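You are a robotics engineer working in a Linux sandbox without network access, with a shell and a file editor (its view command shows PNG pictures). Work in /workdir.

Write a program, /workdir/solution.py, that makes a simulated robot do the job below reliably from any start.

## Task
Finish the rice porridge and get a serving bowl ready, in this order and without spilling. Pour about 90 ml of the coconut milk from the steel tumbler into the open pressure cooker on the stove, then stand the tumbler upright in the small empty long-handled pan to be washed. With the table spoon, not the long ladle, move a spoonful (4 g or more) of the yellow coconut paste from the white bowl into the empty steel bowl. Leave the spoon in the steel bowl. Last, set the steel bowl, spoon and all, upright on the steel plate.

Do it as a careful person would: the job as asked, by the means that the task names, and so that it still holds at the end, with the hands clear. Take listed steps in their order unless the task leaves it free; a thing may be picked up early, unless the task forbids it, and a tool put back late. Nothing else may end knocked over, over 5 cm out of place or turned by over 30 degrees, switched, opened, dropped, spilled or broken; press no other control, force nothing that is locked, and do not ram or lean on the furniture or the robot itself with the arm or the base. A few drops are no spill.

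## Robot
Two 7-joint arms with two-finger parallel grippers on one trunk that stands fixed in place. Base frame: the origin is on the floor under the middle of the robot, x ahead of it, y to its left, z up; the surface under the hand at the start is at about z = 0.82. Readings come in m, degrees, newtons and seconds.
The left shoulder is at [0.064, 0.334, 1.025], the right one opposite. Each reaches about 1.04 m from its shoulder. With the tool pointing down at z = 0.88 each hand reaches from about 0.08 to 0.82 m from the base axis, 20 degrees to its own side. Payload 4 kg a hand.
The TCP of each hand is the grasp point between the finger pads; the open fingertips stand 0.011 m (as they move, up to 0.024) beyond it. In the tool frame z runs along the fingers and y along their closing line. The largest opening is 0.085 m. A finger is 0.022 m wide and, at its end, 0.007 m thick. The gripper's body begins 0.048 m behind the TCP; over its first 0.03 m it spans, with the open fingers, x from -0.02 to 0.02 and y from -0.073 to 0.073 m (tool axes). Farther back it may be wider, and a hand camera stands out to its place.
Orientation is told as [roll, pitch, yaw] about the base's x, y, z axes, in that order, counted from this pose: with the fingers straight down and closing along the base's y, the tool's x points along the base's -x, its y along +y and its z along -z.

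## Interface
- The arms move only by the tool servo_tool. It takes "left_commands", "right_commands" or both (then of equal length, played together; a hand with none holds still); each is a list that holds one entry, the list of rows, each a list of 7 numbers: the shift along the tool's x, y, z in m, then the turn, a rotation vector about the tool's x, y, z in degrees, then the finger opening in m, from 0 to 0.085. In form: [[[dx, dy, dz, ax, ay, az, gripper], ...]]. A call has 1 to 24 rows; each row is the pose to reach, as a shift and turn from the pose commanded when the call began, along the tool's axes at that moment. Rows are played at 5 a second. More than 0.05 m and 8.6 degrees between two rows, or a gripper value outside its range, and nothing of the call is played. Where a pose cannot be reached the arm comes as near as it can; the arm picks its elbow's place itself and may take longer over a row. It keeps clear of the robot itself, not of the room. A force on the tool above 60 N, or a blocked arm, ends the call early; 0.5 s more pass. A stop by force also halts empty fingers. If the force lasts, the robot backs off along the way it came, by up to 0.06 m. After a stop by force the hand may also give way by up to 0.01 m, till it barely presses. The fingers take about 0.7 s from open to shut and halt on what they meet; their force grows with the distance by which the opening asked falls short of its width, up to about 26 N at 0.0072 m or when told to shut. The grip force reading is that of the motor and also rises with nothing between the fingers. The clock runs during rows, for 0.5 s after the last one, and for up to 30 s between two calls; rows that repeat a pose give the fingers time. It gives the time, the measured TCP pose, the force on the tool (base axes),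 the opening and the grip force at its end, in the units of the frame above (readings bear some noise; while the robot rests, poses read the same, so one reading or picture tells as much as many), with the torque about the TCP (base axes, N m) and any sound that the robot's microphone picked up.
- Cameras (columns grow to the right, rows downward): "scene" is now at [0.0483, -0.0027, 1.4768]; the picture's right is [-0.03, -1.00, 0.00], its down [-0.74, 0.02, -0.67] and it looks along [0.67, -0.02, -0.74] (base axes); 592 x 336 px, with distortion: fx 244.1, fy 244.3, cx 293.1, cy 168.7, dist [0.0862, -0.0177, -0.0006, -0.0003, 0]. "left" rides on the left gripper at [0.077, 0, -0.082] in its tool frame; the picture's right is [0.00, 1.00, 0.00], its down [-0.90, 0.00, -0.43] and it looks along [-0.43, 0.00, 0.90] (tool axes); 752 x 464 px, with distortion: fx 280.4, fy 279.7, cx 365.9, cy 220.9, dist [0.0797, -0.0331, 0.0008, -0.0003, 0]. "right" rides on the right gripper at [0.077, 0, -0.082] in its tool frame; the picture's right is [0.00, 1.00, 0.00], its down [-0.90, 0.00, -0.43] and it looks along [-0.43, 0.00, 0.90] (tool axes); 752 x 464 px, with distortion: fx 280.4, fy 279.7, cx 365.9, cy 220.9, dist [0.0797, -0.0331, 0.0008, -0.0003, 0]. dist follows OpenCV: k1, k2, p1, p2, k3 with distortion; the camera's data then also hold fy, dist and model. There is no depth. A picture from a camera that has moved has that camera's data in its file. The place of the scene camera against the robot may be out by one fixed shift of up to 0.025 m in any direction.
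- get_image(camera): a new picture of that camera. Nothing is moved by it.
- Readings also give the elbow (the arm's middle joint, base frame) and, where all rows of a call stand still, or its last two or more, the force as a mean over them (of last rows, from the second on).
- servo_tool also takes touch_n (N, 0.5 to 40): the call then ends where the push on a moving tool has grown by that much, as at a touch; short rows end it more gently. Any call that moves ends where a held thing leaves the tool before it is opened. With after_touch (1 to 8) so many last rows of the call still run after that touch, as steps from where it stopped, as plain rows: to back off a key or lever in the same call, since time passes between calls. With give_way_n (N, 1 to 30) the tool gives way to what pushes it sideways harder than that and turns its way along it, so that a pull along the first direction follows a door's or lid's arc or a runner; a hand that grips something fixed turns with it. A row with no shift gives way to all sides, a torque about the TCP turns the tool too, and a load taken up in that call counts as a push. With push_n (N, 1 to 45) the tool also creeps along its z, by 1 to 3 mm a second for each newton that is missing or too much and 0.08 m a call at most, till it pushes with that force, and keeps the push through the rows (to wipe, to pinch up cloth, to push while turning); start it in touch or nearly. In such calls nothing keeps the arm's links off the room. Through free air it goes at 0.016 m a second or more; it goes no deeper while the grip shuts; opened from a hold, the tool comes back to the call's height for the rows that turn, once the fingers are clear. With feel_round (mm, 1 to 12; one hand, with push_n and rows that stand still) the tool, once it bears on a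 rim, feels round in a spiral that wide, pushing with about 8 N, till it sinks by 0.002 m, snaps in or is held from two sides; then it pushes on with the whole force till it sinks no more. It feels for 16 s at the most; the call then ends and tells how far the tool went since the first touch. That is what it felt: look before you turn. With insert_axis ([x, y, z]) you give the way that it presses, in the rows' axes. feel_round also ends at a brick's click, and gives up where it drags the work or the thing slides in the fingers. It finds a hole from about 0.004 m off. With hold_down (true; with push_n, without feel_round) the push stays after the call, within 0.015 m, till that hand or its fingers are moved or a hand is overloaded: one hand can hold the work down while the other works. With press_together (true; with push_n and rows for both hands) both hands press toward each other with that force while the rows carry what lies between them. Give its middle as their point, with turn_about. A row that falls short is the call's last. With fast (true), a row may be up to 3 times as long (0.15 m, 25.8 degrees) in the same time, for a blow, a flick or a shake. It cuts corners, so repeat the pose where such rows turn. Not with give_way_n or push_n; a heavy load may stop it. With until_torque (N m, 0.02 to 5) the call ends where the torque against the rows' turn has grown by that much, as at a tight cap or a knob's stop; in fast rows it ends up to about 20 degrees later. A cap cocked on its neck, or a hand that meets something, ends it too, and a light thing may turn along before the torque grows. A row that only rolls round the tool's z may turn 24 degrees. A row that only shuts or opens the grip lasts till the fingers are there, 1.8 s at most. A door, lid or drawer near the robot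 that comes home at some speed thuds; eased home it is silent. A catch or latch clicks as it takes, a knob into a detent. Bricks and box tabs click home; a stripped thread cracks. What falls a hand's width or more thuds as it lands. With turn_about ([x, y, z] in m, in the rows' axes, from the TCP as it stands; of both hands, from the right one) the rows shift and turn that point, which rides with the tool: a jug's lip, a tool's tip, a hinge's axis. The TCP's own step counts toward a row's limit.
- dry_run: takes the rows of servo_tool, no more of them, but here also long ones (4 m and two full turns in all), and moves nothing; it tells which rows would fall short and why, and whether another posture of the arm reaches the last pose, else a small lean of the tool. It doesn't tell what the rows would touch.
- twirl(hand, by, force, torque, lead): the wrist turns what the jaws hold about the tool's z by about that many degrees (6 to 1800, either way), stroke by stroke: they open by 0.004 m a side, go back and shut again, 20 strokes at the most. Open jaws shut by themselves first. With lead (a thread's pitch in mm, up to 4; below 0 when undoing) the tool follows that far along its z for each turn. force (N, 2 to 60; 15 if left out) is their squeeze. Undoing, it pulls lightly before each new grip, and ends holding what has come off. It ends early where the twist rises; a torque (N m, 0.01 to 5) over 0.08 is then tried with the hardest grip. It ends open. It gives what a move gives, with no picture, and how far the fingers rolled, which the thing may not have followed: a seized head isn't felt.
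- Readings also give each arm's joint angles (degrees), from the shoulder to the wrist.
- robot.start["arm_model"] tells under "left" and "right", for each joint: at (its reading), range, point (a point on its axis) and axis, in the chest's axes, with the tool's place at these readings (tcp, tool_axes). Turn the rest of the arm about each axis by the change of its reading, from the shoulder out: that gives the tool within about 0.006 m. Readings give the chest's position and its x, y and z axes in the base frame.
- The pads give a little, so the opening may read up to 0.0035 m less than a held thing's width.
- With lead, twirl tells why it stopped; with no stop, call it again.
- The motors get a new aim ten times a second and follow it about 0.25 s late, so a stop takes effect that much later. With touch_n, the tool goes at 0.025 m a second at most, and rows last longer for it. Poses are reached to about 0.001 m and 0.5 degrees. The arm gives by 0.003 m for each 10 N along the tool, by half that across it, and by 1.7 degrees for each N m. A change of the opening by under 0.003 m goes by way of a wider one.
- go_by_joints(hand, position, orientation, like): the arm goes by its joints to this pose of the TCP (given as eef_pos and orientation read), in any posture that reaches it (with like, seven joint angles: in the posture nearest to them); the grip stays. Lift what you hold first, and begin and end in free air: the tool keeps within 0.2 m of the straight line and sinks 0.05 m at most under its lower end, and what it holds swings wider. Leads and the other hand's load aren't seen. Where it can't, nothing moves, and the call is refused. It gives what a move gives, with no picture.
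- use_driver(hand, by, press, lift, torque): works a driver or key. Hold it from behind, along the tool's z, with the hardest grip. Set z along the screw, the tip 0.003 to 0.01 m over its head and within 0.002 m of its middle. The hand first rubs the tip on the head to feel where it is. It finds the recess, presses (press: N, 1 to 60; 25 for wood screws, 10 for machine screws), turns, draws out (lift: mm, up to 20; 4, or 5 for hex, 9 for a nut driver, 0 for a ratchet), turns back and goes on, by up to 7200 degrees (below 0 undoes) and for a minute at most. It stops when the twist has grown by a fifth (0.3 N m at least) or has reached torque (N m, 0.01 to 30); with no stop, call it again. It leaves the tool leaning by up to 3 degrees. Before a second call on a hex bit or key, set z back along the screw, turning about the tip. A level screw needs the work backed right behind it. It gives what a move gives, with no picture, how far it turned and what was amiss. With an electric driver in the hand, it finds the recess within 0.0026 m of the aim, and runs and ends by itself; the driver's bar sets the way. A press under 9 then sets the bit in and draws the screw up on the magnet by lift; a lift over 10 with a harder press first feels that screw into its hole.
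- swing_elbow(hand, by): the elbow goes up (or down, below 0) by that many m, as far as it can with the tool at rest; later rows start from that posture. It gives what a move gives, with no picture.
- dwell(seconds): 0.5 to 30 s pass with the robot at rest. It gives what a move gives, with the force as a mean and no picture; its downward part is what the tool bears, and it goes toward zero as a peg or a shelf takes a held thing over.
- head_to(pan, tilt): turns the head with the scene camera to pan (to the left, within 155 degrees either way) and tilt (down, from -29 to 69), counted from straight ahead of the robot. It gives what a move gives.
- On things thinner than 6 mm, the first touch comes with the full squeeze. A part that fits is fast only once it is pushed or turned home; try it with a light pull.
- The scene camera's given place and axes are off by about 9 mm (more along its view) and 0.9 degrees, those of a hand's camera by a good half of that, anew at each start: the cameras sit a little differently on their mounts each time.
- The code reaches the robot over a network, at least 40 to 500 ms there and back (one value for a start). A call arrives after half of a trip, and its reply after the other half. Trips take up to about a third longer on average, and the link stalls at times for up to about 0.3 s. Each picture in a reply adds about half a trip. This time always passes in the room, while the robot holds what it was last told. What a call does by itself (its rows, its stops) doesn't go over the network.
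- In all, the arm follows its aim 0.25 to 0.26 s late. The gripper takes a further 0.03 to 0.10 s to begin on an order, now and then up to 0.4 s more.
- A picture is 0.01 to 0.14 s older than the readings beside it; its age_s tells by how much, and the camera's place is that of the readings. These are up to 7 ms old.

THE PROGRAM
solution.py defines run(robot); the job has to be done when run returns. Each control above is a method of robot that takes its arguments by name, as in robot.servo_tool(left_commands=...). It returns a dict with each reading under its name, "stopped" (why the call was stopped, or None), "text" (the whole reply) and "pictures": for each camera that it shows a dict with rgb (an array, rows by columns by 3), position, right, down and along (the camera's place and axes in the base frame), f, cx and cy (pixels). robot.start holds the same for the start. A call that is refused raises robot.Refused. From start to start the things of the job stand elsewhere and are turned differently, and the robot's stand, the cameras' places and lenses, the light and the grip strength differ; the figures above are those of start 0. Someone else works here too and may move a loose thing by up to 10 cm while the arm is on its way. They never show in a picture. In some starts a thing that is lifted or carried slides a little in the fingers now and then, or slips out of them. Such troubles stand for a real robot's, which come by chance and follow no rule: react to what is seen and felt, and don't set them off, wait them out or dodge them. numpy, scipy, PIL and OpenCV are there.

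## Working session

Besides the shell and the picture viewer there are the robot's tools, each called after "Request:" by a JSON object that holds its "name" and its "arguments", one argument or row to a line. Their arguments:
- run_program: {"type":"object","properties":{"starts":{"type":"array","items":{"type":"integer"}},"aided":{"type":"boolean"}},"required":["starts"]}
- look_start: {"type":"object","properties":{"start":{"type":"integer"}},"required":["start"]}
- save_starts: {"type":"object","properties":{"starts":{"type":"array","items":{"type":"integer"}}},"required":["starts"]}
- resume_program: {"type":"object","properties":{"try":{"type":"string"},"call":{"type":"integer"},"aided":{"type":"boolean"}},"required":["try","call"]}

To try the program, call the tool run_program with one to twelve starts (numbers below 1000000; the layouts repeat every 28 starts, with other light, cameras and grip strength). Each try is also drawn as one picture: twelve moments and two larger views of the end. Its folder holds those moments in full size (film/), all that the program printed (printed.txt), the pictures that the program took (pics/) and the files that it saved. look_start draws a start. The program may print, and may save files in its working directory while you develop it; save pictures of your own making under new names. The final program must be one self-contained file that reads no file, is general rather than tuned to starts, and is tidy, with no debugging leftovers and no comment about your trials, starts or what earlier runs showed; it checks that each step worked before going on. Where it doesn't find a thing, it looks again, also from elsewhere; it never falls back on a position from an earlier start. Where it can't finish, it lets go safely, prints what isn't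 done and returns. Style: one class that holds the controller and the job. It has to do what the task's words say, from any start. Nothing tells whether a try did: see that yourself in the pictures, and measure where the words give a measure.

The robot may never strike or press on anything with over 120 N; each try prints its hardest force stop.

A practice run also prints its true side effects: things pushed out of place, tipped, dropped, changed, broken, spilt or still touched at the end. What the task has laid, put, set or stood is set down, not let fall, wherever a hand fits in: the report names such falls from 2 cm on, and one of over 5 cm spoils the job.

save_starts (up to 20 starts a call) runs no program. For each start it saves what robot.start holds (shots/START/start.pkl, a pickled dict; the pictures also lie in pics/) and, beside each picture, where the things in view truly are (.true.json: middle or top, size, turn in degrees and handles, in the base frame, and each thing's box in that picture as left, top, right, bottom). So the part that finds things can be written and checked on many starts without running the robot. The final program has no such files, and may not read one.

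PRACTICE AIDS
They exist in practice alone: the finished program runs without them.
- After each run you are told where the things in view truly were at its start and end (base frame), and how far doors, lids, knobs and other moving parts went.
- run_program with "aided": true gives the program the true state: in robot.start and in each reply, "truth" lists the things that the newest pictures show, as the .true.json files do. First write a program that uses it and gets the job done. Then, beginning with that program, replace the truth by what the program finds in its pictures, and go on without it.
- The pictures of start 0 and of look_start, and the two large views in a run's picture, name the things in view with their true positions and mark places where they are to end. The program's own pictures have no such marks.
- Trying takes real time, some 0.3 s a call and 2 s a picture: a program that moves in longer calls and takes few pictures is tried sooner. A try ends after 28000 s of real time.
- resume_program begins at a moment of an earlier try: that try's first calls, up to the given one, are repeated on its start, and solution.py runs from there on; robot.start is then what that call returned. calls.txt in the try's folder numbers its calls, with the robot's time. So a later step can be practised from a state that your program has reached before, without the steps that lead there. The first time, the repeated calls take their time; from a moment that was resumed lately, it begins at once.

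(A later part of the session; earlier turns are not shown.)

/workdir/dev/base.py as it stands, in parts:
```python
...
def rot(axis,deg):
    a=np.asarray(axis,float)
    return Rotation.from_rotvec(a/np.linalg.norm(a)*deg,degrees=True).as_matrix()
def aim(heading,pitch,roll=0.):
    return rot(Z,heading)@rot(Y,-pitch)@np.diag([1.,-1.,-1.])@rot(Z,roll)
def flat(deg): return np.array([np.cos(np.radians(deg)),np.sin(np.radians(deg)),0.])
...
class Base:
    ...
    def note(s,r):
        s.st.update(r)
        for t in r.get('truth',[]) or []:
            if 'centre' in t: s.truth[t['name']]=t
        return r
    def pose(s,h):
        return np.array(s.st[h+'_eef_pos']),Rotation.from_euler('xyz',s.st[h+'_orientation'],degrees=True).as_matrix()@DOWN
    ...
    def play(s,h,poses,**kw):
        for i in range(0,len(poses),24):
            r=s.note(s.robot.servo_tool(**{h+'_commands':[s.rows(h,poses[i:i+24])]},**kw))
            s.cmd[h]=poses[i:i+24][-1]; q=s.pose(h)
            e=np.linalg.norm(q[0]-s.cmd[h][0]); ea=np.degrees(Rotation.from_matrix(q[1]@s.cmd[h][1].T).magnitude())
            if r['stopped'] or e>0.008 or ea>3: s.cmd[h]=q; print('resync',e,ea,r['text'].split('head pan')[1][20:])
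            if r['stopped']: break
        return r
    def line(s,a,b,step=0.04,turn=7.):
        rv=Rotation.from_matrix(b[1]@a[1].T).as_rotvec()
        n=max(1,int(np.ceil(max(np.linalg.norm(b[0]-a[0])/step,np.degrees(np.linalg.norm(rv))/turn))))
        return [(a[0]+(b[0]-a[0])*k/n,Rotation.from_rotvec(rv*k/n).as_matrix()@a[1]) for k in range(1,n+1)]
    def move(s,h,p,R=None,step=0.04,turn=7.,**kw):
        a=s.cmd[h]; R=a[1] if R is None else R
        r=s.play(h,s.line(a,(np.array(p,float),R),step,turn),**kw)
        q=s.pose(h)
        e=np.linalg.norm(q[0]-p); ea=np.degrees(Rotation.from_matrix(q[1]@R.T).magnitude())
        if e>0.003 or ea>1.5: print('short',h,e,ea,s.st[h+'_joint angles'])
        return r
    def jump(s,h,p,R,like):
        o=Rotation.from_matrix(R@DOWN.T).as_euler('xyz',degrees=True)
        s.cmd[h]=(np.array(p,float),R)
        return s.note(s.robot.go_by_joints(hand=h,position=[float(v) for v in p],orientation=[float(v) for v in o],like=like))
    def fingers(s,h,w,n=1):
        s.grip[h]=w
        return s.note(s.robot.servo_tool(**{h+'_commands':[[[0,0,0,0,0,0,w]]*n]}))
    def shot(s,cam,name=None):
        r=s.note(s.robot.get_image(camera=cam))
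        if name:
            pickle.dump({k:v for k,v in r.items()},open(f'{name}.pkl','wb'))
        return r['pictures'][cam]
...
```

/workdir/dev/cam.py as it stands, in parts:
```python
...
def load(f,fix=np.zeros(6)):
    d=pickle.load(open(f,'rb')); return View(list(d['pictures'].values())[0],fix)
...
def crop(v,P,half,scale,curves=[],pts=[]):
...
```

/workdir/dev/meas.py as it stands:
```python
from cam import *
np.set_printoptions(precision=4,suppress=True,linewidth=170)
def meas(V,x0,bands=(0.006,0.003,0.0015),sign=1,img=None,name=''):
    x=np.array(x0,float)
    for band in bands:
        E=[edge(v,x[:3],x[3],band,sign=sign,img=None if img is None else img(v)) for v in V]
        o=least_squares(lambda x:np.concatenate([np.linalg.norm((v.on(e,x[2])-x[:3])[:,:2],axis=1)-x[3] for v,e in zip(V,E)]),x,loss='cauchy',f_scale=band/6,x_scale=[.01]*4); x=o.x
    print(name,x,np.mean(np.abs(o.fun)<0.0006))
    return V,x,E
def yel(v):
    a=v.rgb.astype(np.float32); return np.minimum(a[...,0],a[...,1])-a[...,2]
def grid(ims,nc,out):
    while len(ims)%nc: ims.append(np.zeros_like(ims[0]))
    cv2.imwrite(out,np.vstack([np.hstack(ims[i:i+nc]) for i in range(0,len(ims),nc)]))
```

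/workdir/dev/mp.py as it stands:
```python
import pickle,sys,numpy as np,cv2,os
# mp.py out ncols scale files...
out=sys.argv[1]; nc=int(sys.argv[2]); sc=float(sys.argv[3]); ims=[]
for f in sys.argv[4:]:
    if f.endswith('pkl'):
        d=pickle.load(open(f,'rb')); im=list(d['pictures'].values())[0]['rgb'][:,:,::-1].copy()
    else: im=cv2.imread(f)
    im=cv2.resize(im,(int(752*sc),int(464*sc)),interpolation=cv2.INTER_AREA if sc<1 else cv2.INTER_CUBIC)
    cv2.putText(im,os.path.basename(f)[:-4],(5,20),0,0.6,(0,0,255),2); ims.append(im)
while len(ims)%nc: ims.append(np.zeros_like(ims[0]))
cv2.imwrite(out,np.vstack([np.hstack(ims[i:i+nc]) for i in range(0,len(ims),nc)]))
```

```bash
cd /workdir; R=runs/006_start0; head -12 $R/printed.txt; python3 dev/mp.py out/a.png 3 0.7 $R/{t1l,t2l,t3l,t4l,t5l,t5r,t2r,t4r,u3l,u5l,u5r,u6l}.pkl
```

```text
s0 22.6 [0.293, 0.108, 0.829] 42.0 0 [-0.0322 -0.0006  0.1734] 0.0852 [-0.1, 0.3, -0.5] [55.8, 12.6, -20.3, 108.0, 27.1, 74.6, -128.8]
s1 25.1 [0.293, 0.108, 0.829] 42.0 0 [-0.0001 -0.0003  0.1011] 0.0852 [0.2, 0.3, 0.4] [57.7, 19.7, -18.8, 116.2, 32.1, 62.0, -137.8]
resync 0.016438064277484496 0.19605238552625315 
stopped in row 7 (left hand): the force on the tool changed by as much as was asked; the commanded pose now lies on the row's line, as far along as the tool got
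short left 0.016438064277484496 0.19605238552625315 [61.0, 28.7, -15.2, 121.4, 39.2, 50.5, -147.9]
[0.2624, 0.0789, 0.8463] [-0.5, 0.1, 0.2]
s3 31.7 [0.293, 0.108, 0.829] 42.0 0 [0.0326 0.0013 0.0354] 0.0222 [0.2, -0.4, 0.1] [61.4, 28.5, -15.4, 121.5, 38.9, 50.7, -148.2]
s4 34.8 [0.293, 0.109, 0.829] 41.0 2 [0.0333 0.0005 0.0357] 0.0107 [-0.5, -0.5, 0.5] [61.4, 28.5, -15.4, 121.5, 38.9, 50.7, -148.2]
tip [0.1201 0.0013 0.0705]
short left 0.0036389965765965494 0.100000000000001 [58.0, 14.9, -18.7, 111.5, 28.1, 69.7, -132.2]
s5 38.5 [0.291, 0.107, 0.95] 41.0 2 [0.0329 0.0008 0.0359] 0.0107 [-0.5, 0.5, -0.2] [58.1, 14.8, -18.7, 111.6, 28.2, 69.6, -132.3]
  W spoon [ 0.01   0.015 -0.44 ]
```

View /workdir/out/a.png

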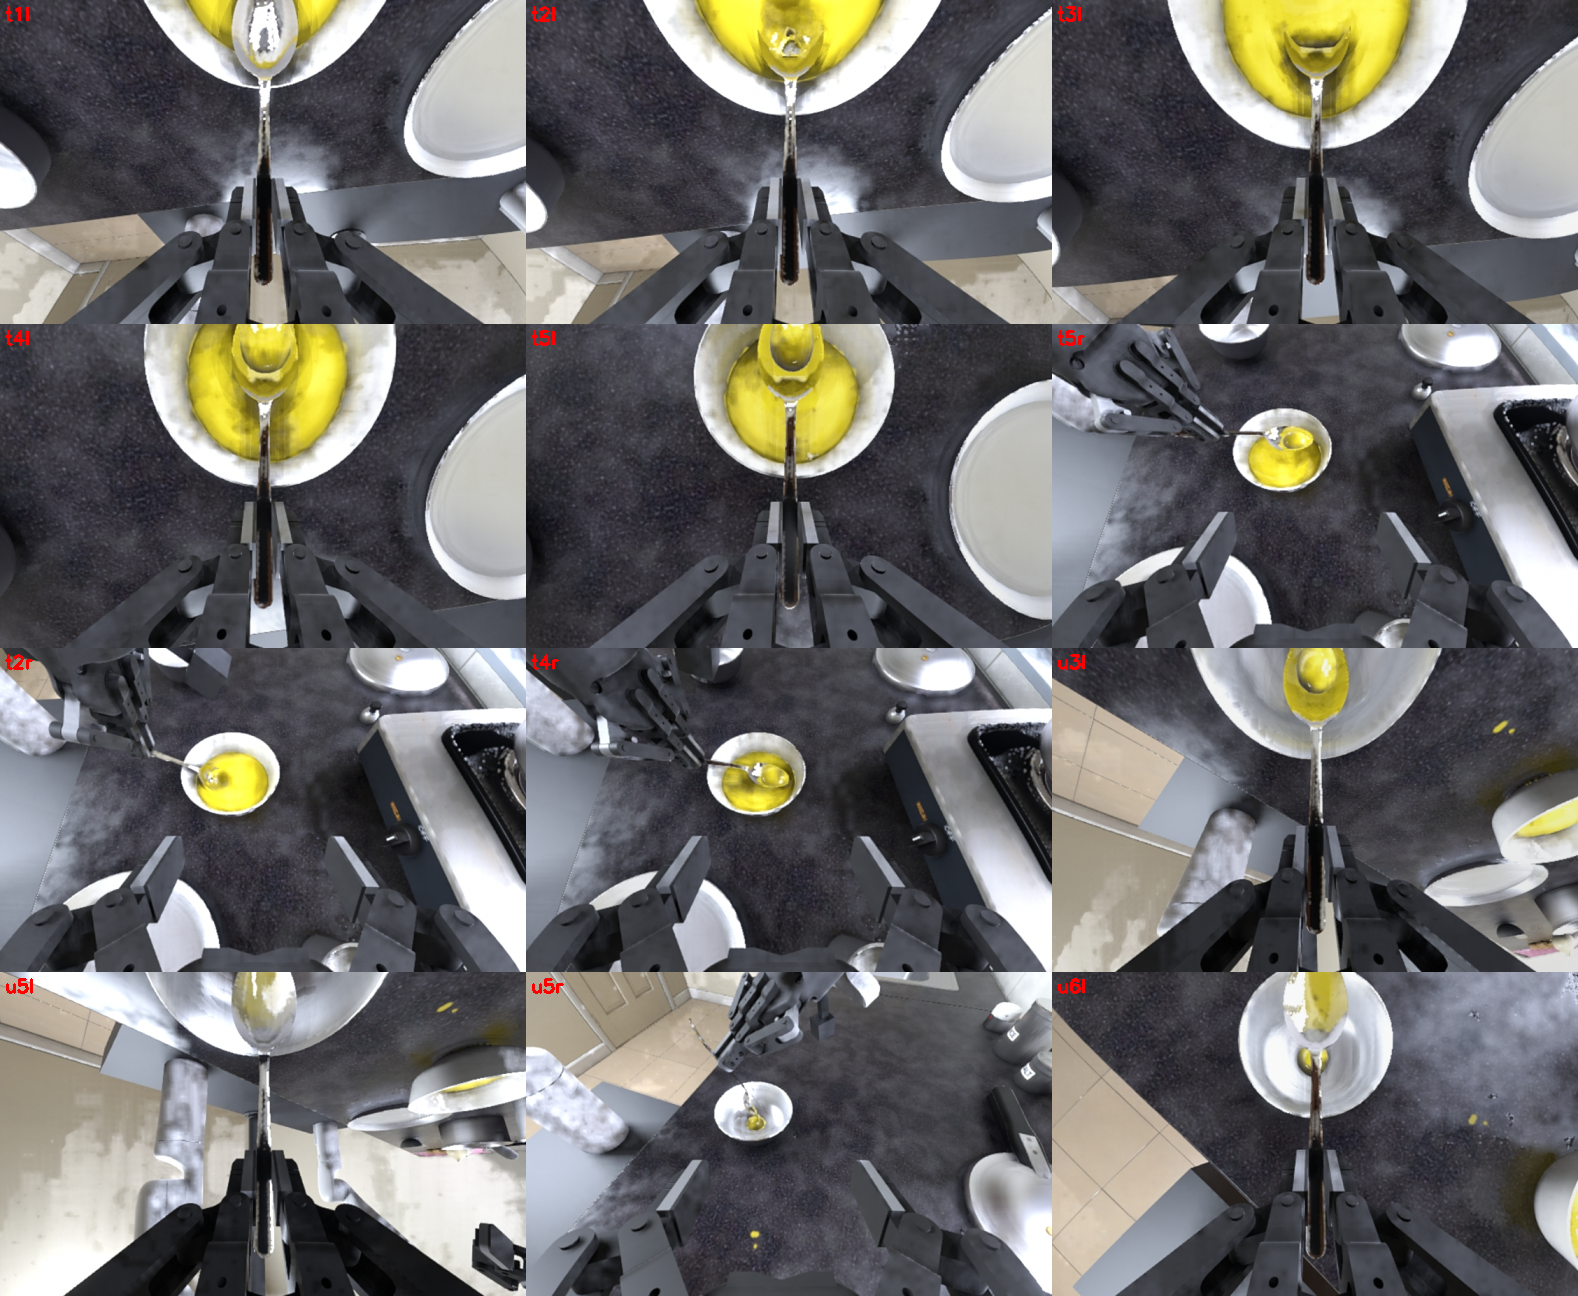

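```bash
cd /workdir; cat > /tmp/t.py <<'E'
import sys; sys.path.insert(0,'/workdir/dev')
from meas import *
R='runs/006_start0/'
L=lambda n:load(R+n+'.pkl',np.load('out/fix0_%s.npy'%('left' if n[-1]=='l' else 'right')))
ims=[]
for n,P in (('t3r',[.485,.13,.845]),('t4r',[.49,.13,.86]),('t5r',[.485,.13,.885]),('t6r',[.485,.13,.885]),('u1r',[.385,.425,.87]),('u3r',[.385,.425,.85]),('u4r',[.391,.43,.845]),('u5r',[.391,.43,.84]),('u6r',[.391,.43,.83])):
    ims.append(crop(L(n),np.array(P),45,5))
for n in('t5l','u0l','u4l'): ims.append(cv2.resize(L(n).rgb[0:150,300:450,::-1],(450,450),interpolation=cv2.INTER_CUBIC))
grid(ims,3,'out/a.png')
for n in ('t0r','t5r t6r','t5l t6l','t5l t6l t5r t6r'): meas([L(k) for k in n.split()],[.4767,.1296,.8474,.0535],bands=(0.003,0.002,0.001),img=yel,name=n)
E
python3 /tmp/t.py
```

```text
t0r [ 0.4941 -0.0262  1.1009  0.    ] nan
t5r t6r [ 0.494  -0.0262  1.101   0.    ] nan
t5l t6l [0.4126 0.1483 1.01   0.0003] nan
t5l t6l t5r t6r [0.4758 0.1302 0.851  0.0528] 1.0
numpy/_core/fromnumeric.py:3860: RuntimeWarning: Mean of empty slice.
  return _methods._mean(a, axis=axis, dtype=dtype,
numpy/_core/_methods.py:144: RuntimeWarning: invalid value encountered in scalar divide
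  ret = ret.dtype.type(ret / rcount)
```

View /workdir/out/a.png

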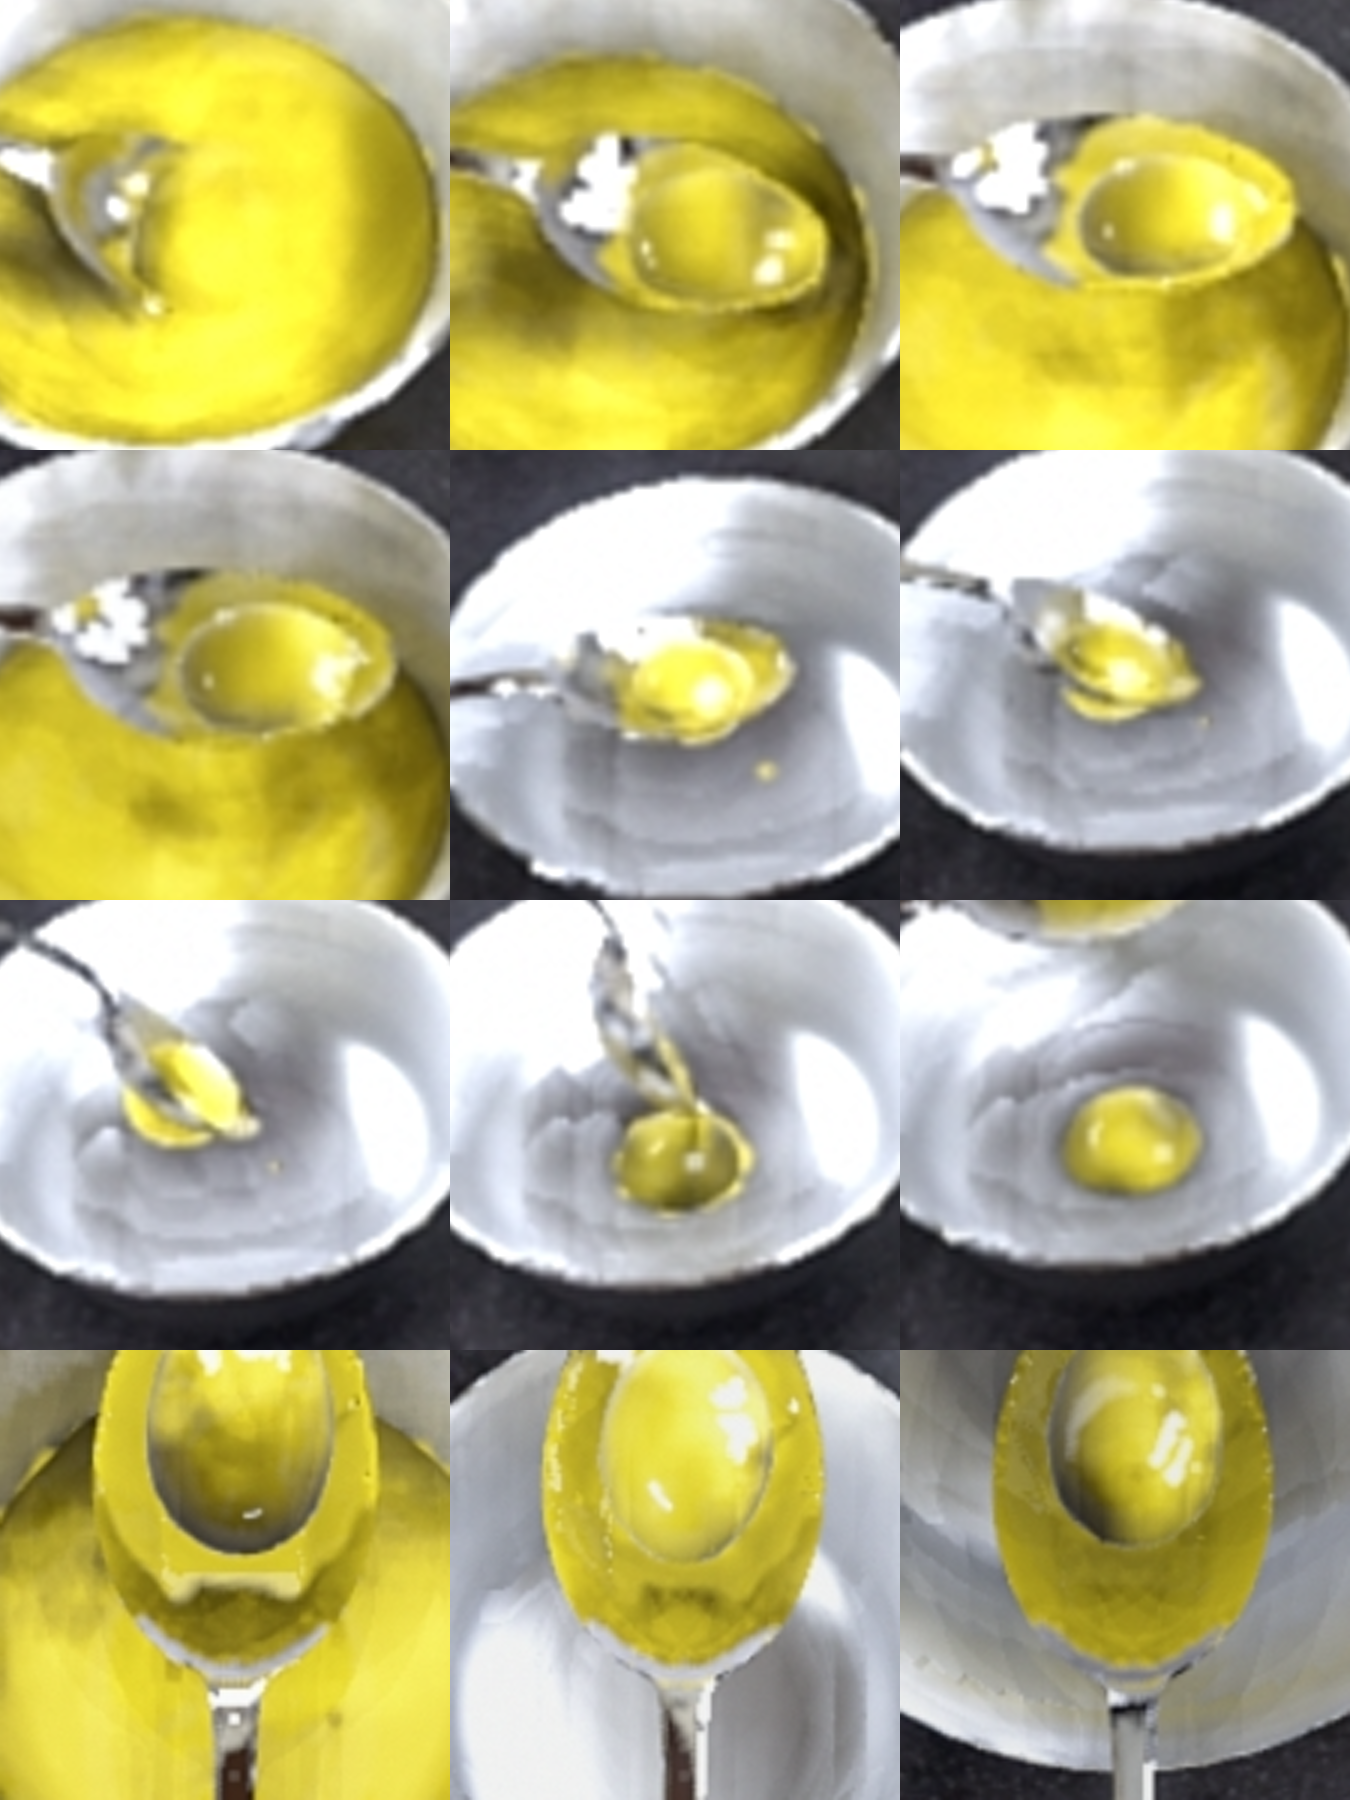

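```bash
cd /workdir; cat > dev/e6.py <<'E'
def run(robot):
    b=Base(robot)
    b.jump('right',[0.5,-0.33,1.12],aim(0,25),[0,10,0,100,0,50,0])
    b.jump('left',[0.5,0.33,1.12],aim(0,25),[0,10,0,100,0,50,0])
    h='left'; G=30
    def still(): b.note(robot.dwell(seconds=0.6))
    def sp(n,*cams,what='spoon'):
        still()
        for c in cams or [h]: b.shot(c,n+c[0])
        T=b.truth[what]; p,R=b.pose(h)
        print(n,b.st['time'],T['centre'],T['yaw'],T['tilt'],R.T@(T['centre']-p),b.st['left_gripper_width'],b.st['left_joint angles'])
    def weigh(n,k=3):
        print('  W',n,[b.note(robot.dwell(seconds=30))['left_mean force'][2] for _ in range(k)])
    def bowl(tag,lean):
        s=b.T('steel bowl'); b.move(h,s+Z*0.2,aim(0,20)); b.fingers(h,0.03); sp(tag+'0',what='steel bowl'); s=b.T('steel bowl')
        out=flat(-90); R=rot(np.cross(Z,out),lean)@aim(0,0)
        p=np.array([s[0],s[1],0.871])+out*0.0635
        b.move(h,p-R@Z*0.06,R); b.move(h,p,R,step=0.01); sp(tag+'1',what='steel bowl')
        b.fingers(h,0.); sp(tag+'2',what='steel bowl'); print(b.st['left_force'])
        b.move(h,p+Z*0.03,step=0.01); sp(tag+'3',what='steel bowl'); weigh(tag)
        r=b.move(h,p-Z*0.005,step=0.004,touch_n=2); print(r['left_eef_pos']); b.fingers(h,0.03); b.move(h,p-R@Z*0.06,step=0.01); b.move(h,s+Z*0.2,aim(0,20)); sp(tag+'4',what='steel bowl')
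    bowl('b',22)
    for k in range(2):
        T=b.truth['spoon']; hd=T['yaw']; p=np.array(T['centre'])-flat(hd)*0.038; p[2]=0.82
        b.move(h,p+Z*(0.18-0.08*k),aim(hd,G)); sp(f's{k}')
    b.fingers(h,0.022)
    b.move(h,p+Z*0.04,step=0.02)
    r=b.move(h,p+Z*0.01,step=0.003,touch_n=2); print(r['left_eef_pos'],r['left_force'])
    z=r['left_eef_pos'][2]
    b.move(h,p+Z*(z-0.82+0.001))
    b.fingers(h,0.0); sp('s4')
    pg,Rg=b.pose(h); tip=Rg.T@(np.array(T['centre'])+flat(hd)*0.094+Z*0.004-pg); print('tip',tip)
    b.move(h,p+Z*0.15,step=0.015); sp('s5')
    w=b.T('white'); s=b.T('steel bowl')
    def P(c,x,z,a):
        hd=-60 if c is w else -50
        R=aim(hd,G-a); return np.array([c[0],c[1],z])+flat(hd)*x-R@tip,R
    def go(*a,step=0.005,turn=2.5,**kw): return b.move(h,*P(*a),step=step,turn=turn,**kw)
    for c in (s,w):
        go(c,0,0.93,45,step=0.03,turn=6)
        for x in (0,0.02,0.03,0.04):
            go(c,x,0.85,45,step=0.015); go(c,x,0.815,45,step=0.003,touch_n=1.5); p,R=b.pose(h); print('PROBE',p+R@tip-[c[0],c[1],0])
            go(c,x,0.85,45,step=0.015)
        go(c,0,0.93,45,step=0.02); sp('pr%d'%(c is w))
    strokes=[[(-0.005,0.855,38),(0.005,0.834,36),(0.028,0.838,27),(0.045,0.86,14),(0.04,0.895,0)],
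             [(-0.03,0.855,55),(-0.022,0.836,52),(0.0,0.832,40),(0.028,0.838,27),(0.045,0.86,14),(0.04,0.895,0)],
             [(-0.03,0.855,55),(-0.022,0.836,52),(0.0,0.832,40),(0.028,0.838,27),(0.04,0.845,22),(0.045,0.86,12),(0.04,0.895,0)],
             [(0.02,0.86,28),(0.028,0.838,27),(0.04,0.895,0)]]
    for i in range(6):
        S=strokes[i%4 if i<4 else 1]
        go(w,S[0][0],0.93,S[0][2],step=0.03,turn=6)
        poses=[]; a=b.cmd[h]
        for k in S:
            q=P(w,*k); poses+=b.line(a,q,0.006 if k is not S[0] else 0.02,2.5); a=q
        b.play(h,poses)
        sp(f'k{i}a')
        go(w,0.04,0.91,0,step=0.01)
        go(s,0.03,0.91,0,step=0.02,turn=3); sp(f'k{i}b')
        go(s,0.01,0.85,40,step=0.02,turn=6); go(s,0.005,0.85,78,step=0.02,turn=6); b.note(robot.dwell(seconds=3))
        go(s,0.07,0.95,20,step=0.03,turn=7); sp(f'k{i}c')
    go(s,0.0,0.97,0,step=0.03,turn=7)
    b.move(h,pg+Z*0.1,Rg); b.move(h,pg,step=0.01); b.fingers(h,0.03); b.move(h,pg+Z*0.15)
    bowl('d',30)
E
cat dev/base.py dev/e6.py > solution.py
```

```text
(no output)
```

Request:
{"name": "run_program", "arguments": {
  "starts": [0],
  "aided": true
}}

```text
start 0: the program crashed; ended at 377 s after 166 calls; force stops 0; side effects: paste spoon is still touched; picture: runs/007_start0/film.png
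truly, at the start (base frame, m): tumbler of coconut milk middle [0.566, -0.1, 0.866], turned -60.0 degrees; pressure cooker middle [0.793, 0.058, 1.003], turned -90.0 degrees; milk pan middle [0.504, -0.397, 0.869], turned -68.0 degrees; spoon middle [0.293, 0.108, 0.829], turned 42.0 degrees; white bowl of coconut paste middle [0.475, 0.13, 0.85], turned -83.0 degrees; steel bowl middle [0.391, 0.43, 0.845], turned -174.0 degrees; steel plate top [0.35, -0.09, 0.821], turned -90.0 degrees; ladle middle [0.318, -0.627, 0.825], turned -89.0 degrees; right burner knob middle [0.666, -0.291, 0.873], turned to 0.0 degrees (shut 0.0, open 180.0); steel plate middle [0.35, -0.09, 0.83], turned -90.0 degrees
truly, at the end (base frame, m): tumbler of coconut milk middle [0.566, -0.1, 0.866], turned -60.0 degrees; pressure cooker middle [0.793, 0.058, 1.003], turned -90.0 degrees; milk pan middle [0.504, -0.397, 0.869], turned -68.0 degrees; spoon middle [0.325, 0.353, 0.955], turned -15.0 degrees; white bowl of coconut paste middle [0.476, 0.129, 0.85], turned -83.0 degrees; steel bowl middle [0.388, 0.433, 0.845], turned -171.0 degrees; steel plate top [0.35, -0.09, 0.821], turned -90.0 degrees; right burner knob middle [0.666, -0.291, 0.873], turned to 0.0 degrees (shut 0.0, open 180.0); lighter button middle [0.717, -0.132, 0.916], slid to -0.0 (shut 0.0, open 0.014); gas lighter middle [0.805, -0.139, 0.915], turned -94.0 degrees; right burner head middle [0.843, -0.321, 0.914], turned -90.0 degrees; right pan support middle [0.843, -0.321, 0.919], turned -90.0 degrees; steel plate middle [0.35, -0.09, 0.83], turned -90.0 degrees; ladle middle [0.318, -0.627, 0.825], turned -89.0 degrees; gas stove middle [0.824, -0.146, 0.867], turned -90.0 degrees
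truly, parts that move: right burner knob turns from 0 (shut) to 180 (open) degrees: 0 at the start, 0 to 0 on the way, 0 at the end; lighter button slides from 0 (shut) to 14 (open) mm: -0 at the start, -0 to -0 on the way, -0 at the end; left burner knob turns from 0 (shut) to 180 (open) degrees: 0 at the start, 0 to 0 on the way, 0 at the end; left pot cupboard door turns from 0 (shut) to 108 (open) degrees: 0 at the start, 0 to 0 on the way, 0 at the end; right pot cupboard door turns from 0 (shut) to 108 (open) degrees: 0 at the start, 0 to 0 on the way, 0 at the end; top left drawer unit drawer slides from 0 (shut) to 475 (open) mm: 0 at the start, 0 to 0 on the way, 0 at the end
 42.3, -49.2, 93.5, 44.9, 108.6, 10.6]
k2c 288.4 [0.375, 0.448, 0.984] -50.0 14 [ 0.0255 -0.0002  0.0318] 0.0098 [-97.0, 17.0, -76.4, 108.4, 7.9, 64.5, 68.7]
k3a 297.1 [0.447, 0.177, 0.895] -60.0 6 [0.0255 0.     0.0313] 0.0098 [-54.4, 34.2, -72.2, 127.9, 26.2, 21.6, 28.7]
short left 0.0036287824733693356 0.3996972812476581 [-112.2, 54.1, -89.3, 117.8, 30.1, 56.1, 61.8]
k3b 303.4 [0.349, 0.482, 0.911] -50.0 6 [ 0.0258 -0.0002  0.0319] 0.0098 [-112.2, 54.0, -89.2, 117.9, 30.1, 56.1, 61.8]
k3c 314.7 [0.377, 0.449, 0.983] -50.0 15 [ 0.0254 -0.0007  0.0322] 0.0098 [-98.9, 23.6, -85.6, 108.3, 16.4, 65.9, 58.8]
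k4a 326.0 [0.447, 0.176, 0.894] -60.0 6 [ 0.0257 -0.0006  0.0323] 0.0098 [-55.8, 38.8, -78.1, 127.8, 40.4, 25.3, 14.2]
k4b 332.3 [0.347, 0.483, 0.91] -50.0 6 [ 0.0253 -0.0002  0.032 ] 0.0098 [-111.4, 62.7, -97.5, 118.1, 40.0, 62.7, 50.2]
k4c 343.6 [0.375, 0.448, 0.984] -50.0 15 [0.0252 0.0001 0.0318] 0.0098 [-98.0, 18.2, -78.8, 108.5, 9.5, 64.6, 66.5]
k5a 354.9 [0.448, 0.176, 0.894] -60.0 6 [ 0.025  -0.0003  0.0325] 0.0098 [-55.4, 38.2, -77.3, 127.5, 38.7, 25.0, 15.8]
k5b 361.2 [0.346, 0.483, 0.908] -50.0 6 [ 0.0259 -0.0007  0.032 ] 0.0098 [-111.8, 61.4, -96.0, 118.3, 38.8, 61.3, 52.2]
k5c 372.5 [0.376, 0.448, 0.982] -50.0 15 [0.0253 0.0003 0.0322] 0.0098 [-96.1, 16.8, -75.2, 108.4, 7.6, 64.2, 69.2]
resync 0.2836045662537893 57.10188902276724 
short left 0.2836045662537894 57.10188902276723 [-169.0, 26.1, -142.8, 144.9, -6.8, 33.6, 46.8]
resync 0.23787377764161002 0.09999999999999425 
Traceback (most recent call last):
  File "solution.py", line 124, in run
    b.move(h,pg+Z*0.1,Rg); b.move(h,pg,step=0.01); b.fingers(h,0.03); b.move(h,pg+Z*0.15)
                           ~~~~~~^^^^^^^^^^^^^^^^
  File "solution.py", line 43, in move
    r=s.play(h,s.line(a,(np.array(p,float),R),step,turn),**kw)
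  File "solution.py", line 31, in play
    r=s.note(s.robot.servo_tool(**{h+'_commands':[s.rows(h,poses[i:i+24])]},**kw))
             ~~~~~~~~~~~~~~~~~~^^^^^^^^^^^^^^^^^^^^^^^^^^^^^^^^^^^^^^^^^^^^^^^^^^
Refused: row 1 steps farther than a row can; nothing moved
```

```bash
cd /workdir; R=runs/007_start0; head -72 $R/printed.txt | grep -v -E "^(stopped|resync|short)" | cut -c1-170; grep -n "" $R/calls.txt | tail -8; cat > /tmp/t.py <<'E'
import sys; sys.path.insert(0,'/workdir/dev')
from meas import *
R='runs/007_start0/'
L=lambda n:load(R+n+'.pkl',np.load('out/fix0_%s.npy'%('left' if n[-1]=='l' else 'right')))
ims=[]
for t in 'ab':
  for i in range(6): ims.append(cv2.resize(L(f'k{i}{t}l').rgb[0:140,305:445,::-1],(280,280),interpolation=cv2.INTER_CUBIC))
for i in range(6): ims.append(crop(L(f'k{i}cl'),np.array([.388,.433,.83]),70,2))
for n in 'b1 b2 b3 b4 pr0 pr1'.split(): ims.append(cv2.resize(L(n+'l').rgb[:,144:608,::-1],(280,280)))
grid(ims,6,'out/a.png')
E
python3 /tmp/t.py
```

```text
b0 21.9 [0.391, 0.43, 0.845] -174.0 0 [-0.0693 -0.0006  0.1885] 0.0301 [16.7, -9.4, 35.2, 117.2, -1.5, 51.7, 19.9]
b1 26.8 [0.391, 0.43, 0.845] -174.0 0 [-0.0009 -0.0485  0.0485] 0.0301 [27.7, 22.7, 18.7, 122.6, 22.1, 42.1, -27.6]
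b2 29.3 [0.389, 0.432, 0.852] -172.0 5 [-0.0029 -0.0533  0.042 ] 0.005 [27.5, 22.7, 18.6, 122.7, 22.0, 42.0, -27.5]
[0.2, -0.2, -0.1]
b3 32.0 [0.388, 0.432, 0.883] -172.0 5 [-0.003  -0.0536  0.042 ] 0.005 [27.8, 18.6, 18.4, 120.5, 21.5, 48.0, -25.7]
  W b [-0.94, -0.93, -0.93]
[0.3915, 0.367, 0.8679]
b4 132.5 [0.388, 0.434, 0.845] -171.0 0 [-0.0719 -0.0028  0.1862] 0.0299 [21.6, -10.3, 39.1, 117.7, 0.4, 51.1, 18.0]
s0 136.8 [0.293, 0.108, 0.829] 42.0 0 [-0.0514  0.0028  0.1673] 0.0299 [-51.2, -35.5, -94.5, 107.9, -5.9, 67.0, -84.5]
s1 139.3 [0.293, 0.108, 0.829] 42.0 0 [-0.0117  0.0007  0.0995] 0.0299 [-60.5, -36.0, -111.3, 115.2, -4.2, 53.5, -93.4]
[0.2629, 0.0838, 0.8463] [0.1, 0.1, 0.6]
s4 147.5 [0.293, 0.107, 0.829] 42.0 0 [ 0.0237 -0.0001  0.0347] 0.0098 [-78.4, -35.5, -138.6, 120.1, 9.5, 40.9, -113.7]
tip [ 0.1076 -0.0012  0.0785]
s5 151.3 [0.294, 0.108, 0.952] 42.0 0 [ 0.0243 -0.0006  0.0347] 0.0098 [-71.8, -20.9, -132.6, 110.9, 15.6, 62.8, -111.7]
PROBE [-0.0003 -0.0017  0.8153]
PROBE [ 0.013  -0.0179  0.8152]
PROBE [ 0.0193 -0.0245  0.8166]
PROBE [ 0.0262 -0.0308  0.8237]
pr0 179.2 [0.345, 0.486, 0.997] -50.0 38 [0.0262 0.     0.0312] 0.0098 [-76.1, 40.4, -98.8, 102.3, 45.3, 100.1, 21.7]
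PROBE [-0.001   0.0002  0.8147]
PROBE [ 0.008  -0.0173  0.8162]
PROBE [ 0.0141 -0.0251  0.8229]
PROBE [ 0.0193 -0.0354  0.8364]
pr1 204.1 [0.441, 0.186, 0.997] -60.0 38 [0.0256 0.0004 0.0308] 0.0098 [-14.0, 40.5, -75.0, 82.3, 39.1, 101.3, 0.7]
k0a 212.8 [0.446, 0.177, 0.896] -60.0 7 [ 0.0253 -0.      0.0306] 0.0098 [-56.9, 50.8, -89.7, 127.5, 59.9, 37.5, -5.2]
k0b 219.1 [0.347, 0.482, 0.912] -50.0 7 [ 0.0263 -0.0002  0.0311] 0.0098 [-108.3, 73.6, -107.6, 118.3, 49.2, 72.6, 37.8]
k0c 230.4 [0.377, 0.447, 0.983] -50.0 13 [0.0259 0.0001 0.0312] 0.0098 [-98.7, 25.2, -86.8, 108.5, 17.8, 66.1, 56.8]
k1a 241.7 [0.447, 0.176, 0.896] -60.0 7 [ 0.026  -0.0004  0.031 ] 0.0098 [-56.0, 39.1, -78.5, 127.9, 41.4, 25.3, 13.3]
k1b 248.0 [0.347, 0.482, 0.909] -50.0 7 [0.0255 0.0004 0.0313] 0.0098 [-111.2, 62.5, -97.1, 118.3, 40.0, 62.2, 50.1]
k1c 259.3 [0.376, 0.448, 0.984] -50.0 14 [ 0.0254 -0.0002  0.0309] 0.0098 [-97.8, 18.9, -79.3, 108.4, 10.3, 64.6, 65.8]
k2a 270.8 [0.447, 0.177, 0.895] -60.0 6 [0.0257 0.0001 0.0318] 0.0098 [-55.9, 38.7, -77.7, 127.4, 38.7, 25.5, 16.2]
k2b 277.1 [0.346, 0.484, 0.911] -50.0 6 [ 0.0257 -0.0005  0.0317] 0.0098 [-111.7, 61.5, -96.6, 117.9, 38.7, 62.0, 51.5]
k2c 288.4 [0.375, 0.448, 0.984] -50.0 14 [ 0.0255 -0.0002  0.0318] 0.0098 [-97.0, 17.0, -76.4, 108.4, 7.9, 64.5, 68.7]
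k3a 297.1 [0.447, 0.177, 0.895] -60.0 6 [0.0255 0.     0.0313] 0.0098 [-54.4, 34.2, -72.2, 127.9, 26.2, 21.6, 28.7]
k3b 303.4 [0.349, 0.482, 0.911] -50.0 6 [ 0.0258 -0.0002  0.0319] 0.0098 [-112.2, 54.0, -89.2, 117.9, 30.1, 56.1, 61.8]
k3c 314.7 [0.377, 0.449, 0.983] -50.0 15 [ 0.0254 -0.0007  0.0322] 0.0098 [-98.9, 23.6, -85.6, 108.3, 16.4, 65.9, 58.8]
k4a 326.0 [0.447, 0.176, 0.894] -60.0 6 [ 0.0257 -0.0006  0.0323] 0.0098 [-55.8, 38.8, -78.1, 127.8, 40.4, 25.3, 14.2]
k4b 332.3 [0.347, 0.483, 0.91] -50.0 6 [ 0.0253 -0.0002  0.032 ] 0.0098 [-111.4, 62.7, -97.5, 118.1, 40.0, 62.7, 50.2]
k4c 343.6 [0.375, 0.448, 0.984] -50.0 15 [0.0252 0.0001 0.0318] 0.0098 [-98.0, 18.2, -78.8, 108.5, 9.5, 64.6, 66.5]
k5a 354.9 [0.448, 0.176, 0.894] -60.0 6 [ 0.025  -0.0003  0.0325] 0.0098 [-55.4, 38.2, -77.3, 127.5, 38.7, 25.0, 15.8]
k5b 361.2 [0.346, 0.483, 0.908] -50.0 6 [ 0.0259 -0.0007  0.032 ] 0.0098 [-111.8, 61.4, -96.0, 118.3, 38.8, 61.3, 52.2]
k5c 372.5 [0.376, 0.448, 0.982] -50.0 15 [0.0253 0.0003 0.0322] 0.0098 [-96.1, 16.8, -75.2, 108.4, 7.6, 64.2, 69.2]
Traceback (most recent call last):
  File "solution.py", line 124, in run
    b.move(h,pg+Z*0.1,Rg); b.move(h,pg,step=0.01); b.fingers(h,0.03); b.move(h,pg+Z*0.15)
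                           ~~~~~~^^^^^^^^^^^^^^^^
158:158 365.4 s servo_tool
159:159 368.9 s dwell
160:160 371.3 s servo_tool
161:161 372.5 s dwell
162:162 372.6 s get_image
163:163 373.9 s servo_tool
164:164 376.2 s servo_tool
165:165 377.0 s servo_tool
```

View /workdir/out/a.png

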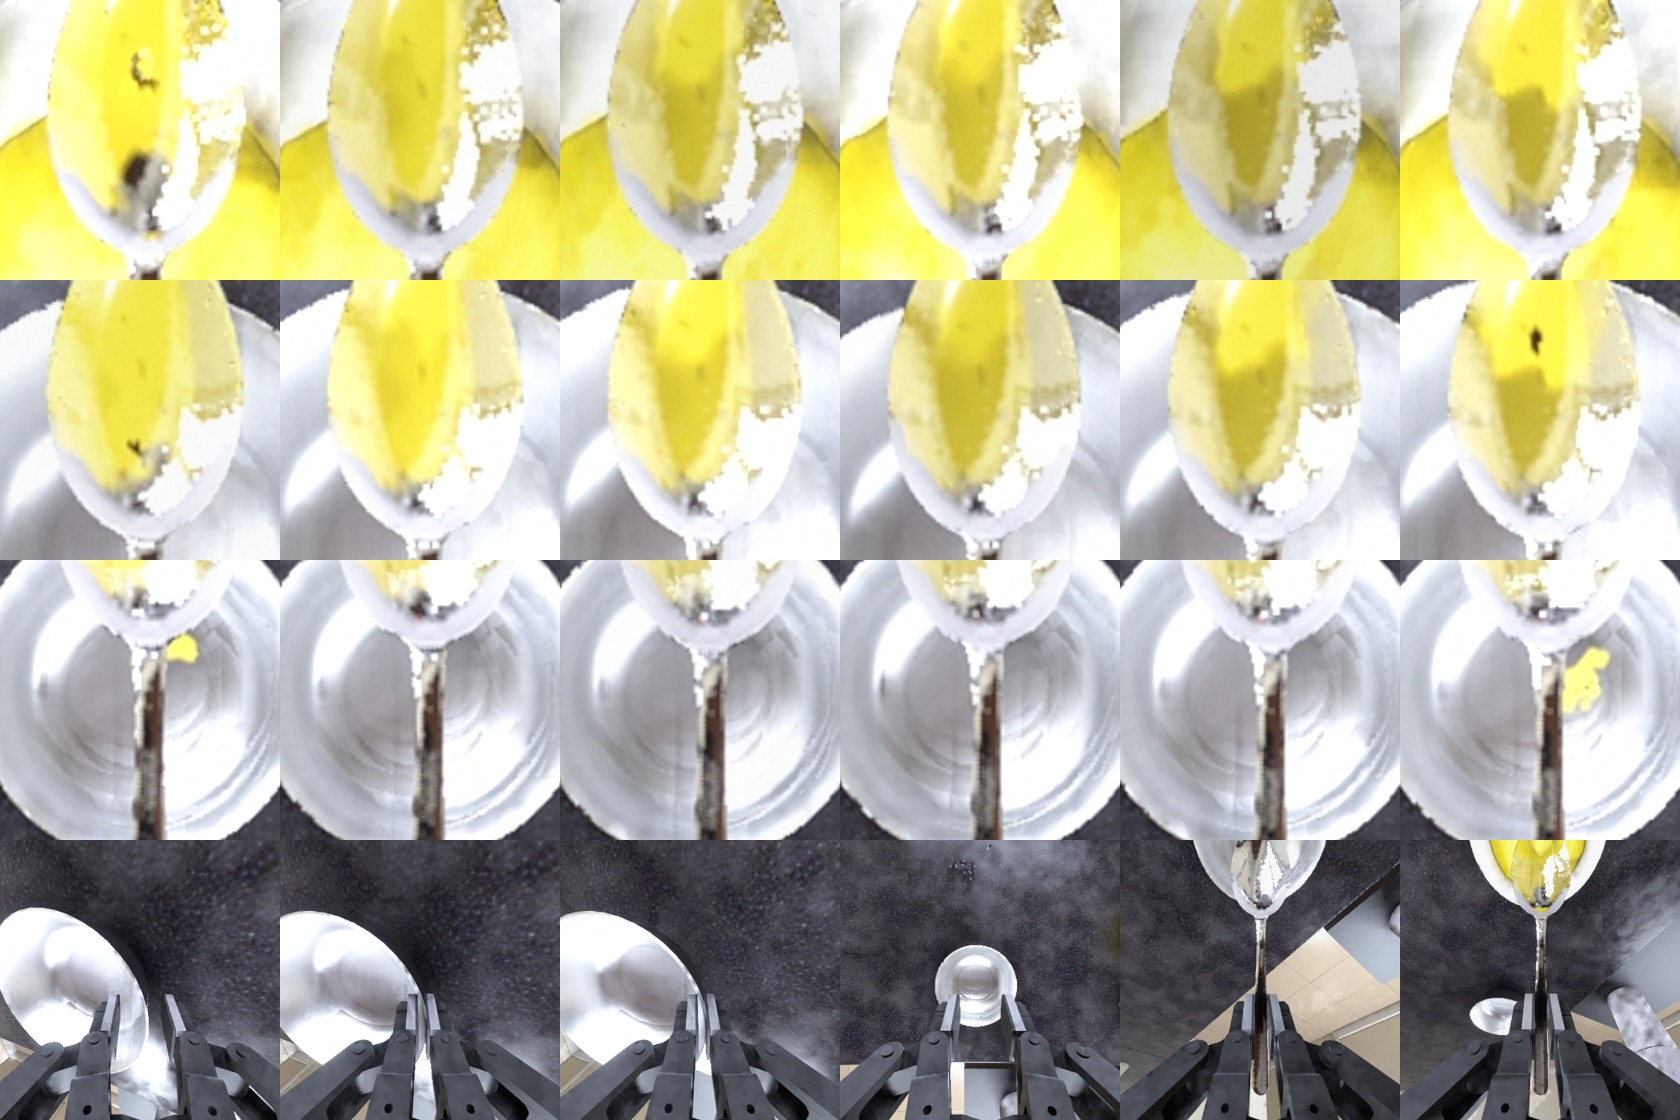

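```bash
cd /workdir; cat > dev/e7.py <<'E'
def run(robot):
    b=Base(robot)
    b.jump('right',[0.5,-0.33,1.12],aim(0,25),[0,10,0,100,0,50,0])
    b.jump('left',[0.5,0.33,1.12],aim(0,25),[0,10,0,100,0,50,0])
    h='left'; G=30
    def still(): b.note(robot.dwell(seconds=0.6))
    def sp(n,*cams,what='spoon'):
        still()
        for c in cams or [h]: b.shot(c,n+c[0])
        T=b.truth[what]; p,R=b.pose(h)
        print(n,b.st['time'],T['centre'],T['yaw'],T['tilt'],R.T@(T['centre']-p),b.st['left_gripper_width'],b.st['left_joint angles'])
    def weigh(n,k=4):
        print('  W',n,[b.note(robot.dwell(seconds=30))['left_mean force'][2] for _ in range(k)])
    def bowl(tag,lean):
        s=b.T('steel bowl'); b.move(h,s+Z*0.2,aim(0,20)); b.fingers(h,0.03); sp(tag+'0',what='steel bowl'); s=b.T('steel bowl')
        out=flat(-90); R=rot(np.cross(Z,out),lean)@aim(0,0)
        p=np.array([s[0],s[1],0.871])+out*0.0635
        b.move(h,p-R@Z*0.06,R); b.move(h,p,R,step=0.01); sp(tag+'1',what='steel bowl')
        b.fingers(h,0.); sp(tag+'2',what='steel bowl'); print(b.st['left_force'])
        b.move(h,p+Z*0.03,step=0.01); sp(tag+'3',what='steel bowl'); weigh(tag)
        r=b.move(h,p-Z*0.005,step=0.004,touch_n=2); print(r['left_eef_pos']); b.fingers(h,0.03); b.move(h,p-R@Z*0.06,step=0.01); b.move(h,s+Z*0.2,aim(0,20)); sp(tag+'4',what='steel bowl')
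    for k in range(2):
        T=b.truth['spoon']; hd=T['yaw']; p=np.array(T['centre'])-flat(hd)*0.038; p[2]=0.82
        b.move(h,p+Z*(0.18-0.08*k),aim(hd,G)); sp(f's{k}')
    b.fingers(h,0.022)
    b.move(h,p+Z*0.04,step=0.02)
    r=b.move(h,p+Z*0.01,step=0.003,touch_n=2); print(r['left_eef_pos'],r['left_force'])
    z=r['left_eef_pos'][2]
    b.move(h,p+Z*(z-0.82+0.001))
    b.fingers(h,0.0); sp('s4')
    pg,Rg=b.pose(h); tip=Rg.T@(np.array(T['centre'])+flat(hd)*0.094+Z*0.004-pg); print('tip',tip)
    b.move(h,p+Z*0.15,step=0.015); sp('s5')
    w=b.T('white'); s=b.T('steel bowl')
    def P(c,x,z,a):
        hd=42 if c is w else 84
        R=aim(hd,G-a); return np.array([c[0],c[1],z])+flat(hd)*x-R@tip,R
    def go(*a,step=0.005,turn=2.5,**kw): return b.move(h,*P(*a),step=step,turn=turn,**kw)
    strokes=[[(-0.005,0.855,38),(0.005,0.831,36),(0.028,0.833,27),(0.045,0.857,14),(0.04,0.895,0)],
             [(-0.025,0.855,55),(-0.018,0.833,52),(0.0,0.830,40),(0.028,0.833,27),(0.045,0.857,14),(0.04,0.895,0)],
             [(-0.025,0.855,55),(-0.018,0.833,52),(0.0,0.830,40),(0.028,0.833,27),(0.04,0.84,21),(0.046,0.85,15),(0.04,0.895,0)],
             [(0.028,0.86,28),(0.028,0.833,27),(0.04,0.895,0)],
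             [(-0.025,0.855,55),(-0.018,0.837,52),(0.0,0.836,40),(0.035,0.838,27),(0.045,0.857,14),(0.04,0.895,0)],
             [(-0.025,0.855,55),(-0.018,0.833,52),(0.0,0.830,40),(0.028,0.833,27),(0.045,0.857,14),(0.04,0.895,0)]]
    for i in range(6):
        S=strokes[i]
        go(w,S[0][0],0.93,S[0][2],step=0.03,turn=6)
        poses=[]; a=b.cmd[h]
        for k in S:
            q=P(w,*k); poses+=b.line(a,q,0.006 if k is not S[0] else 0.02,2.5); a=q
        b.play(h,poses)
        sp(f'k{i}a')
        go(w,0.04,0.91,0,step=0.01)
        go(s,0.03,0.91,0,step=0.02,turn=3); sp(f'k{i}b')
        go(s,0.0,0.85,40,step=0.02,turn=6); go(s,-0.015,0.85,78,step=0.02,turn=6); b.note(robot.dwell(seconds=3))
        go(s,-0.015,0.9,50,step=0.03,turn=7)
        go(s,0.115,0.95,5,step=0.03,turn=7); sp(f'k{i}c')
    b.move(h,pg+Z*0.12,Rg); b.move(h,pg,step=0.01); b.fingers(h,0.03); b.move(h,pg+Z*0.15)
    bowl('d',17)
    b.move(h,s+[0.0,-0.12,0.08],aim(84,55)); sp('side',what='steel bowl')
    b.move(h,w+[0.0,0,0.12],aim(0,25)); sp('w0',what='steel bowl')
    b.move(h,w+[-0.02,-0.1,0.08],aim(70,50)); sp('w1',what='steel bowl')
E
cat dev/base.py dev/e7.py > solution.py
```

```text
(no output)
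```

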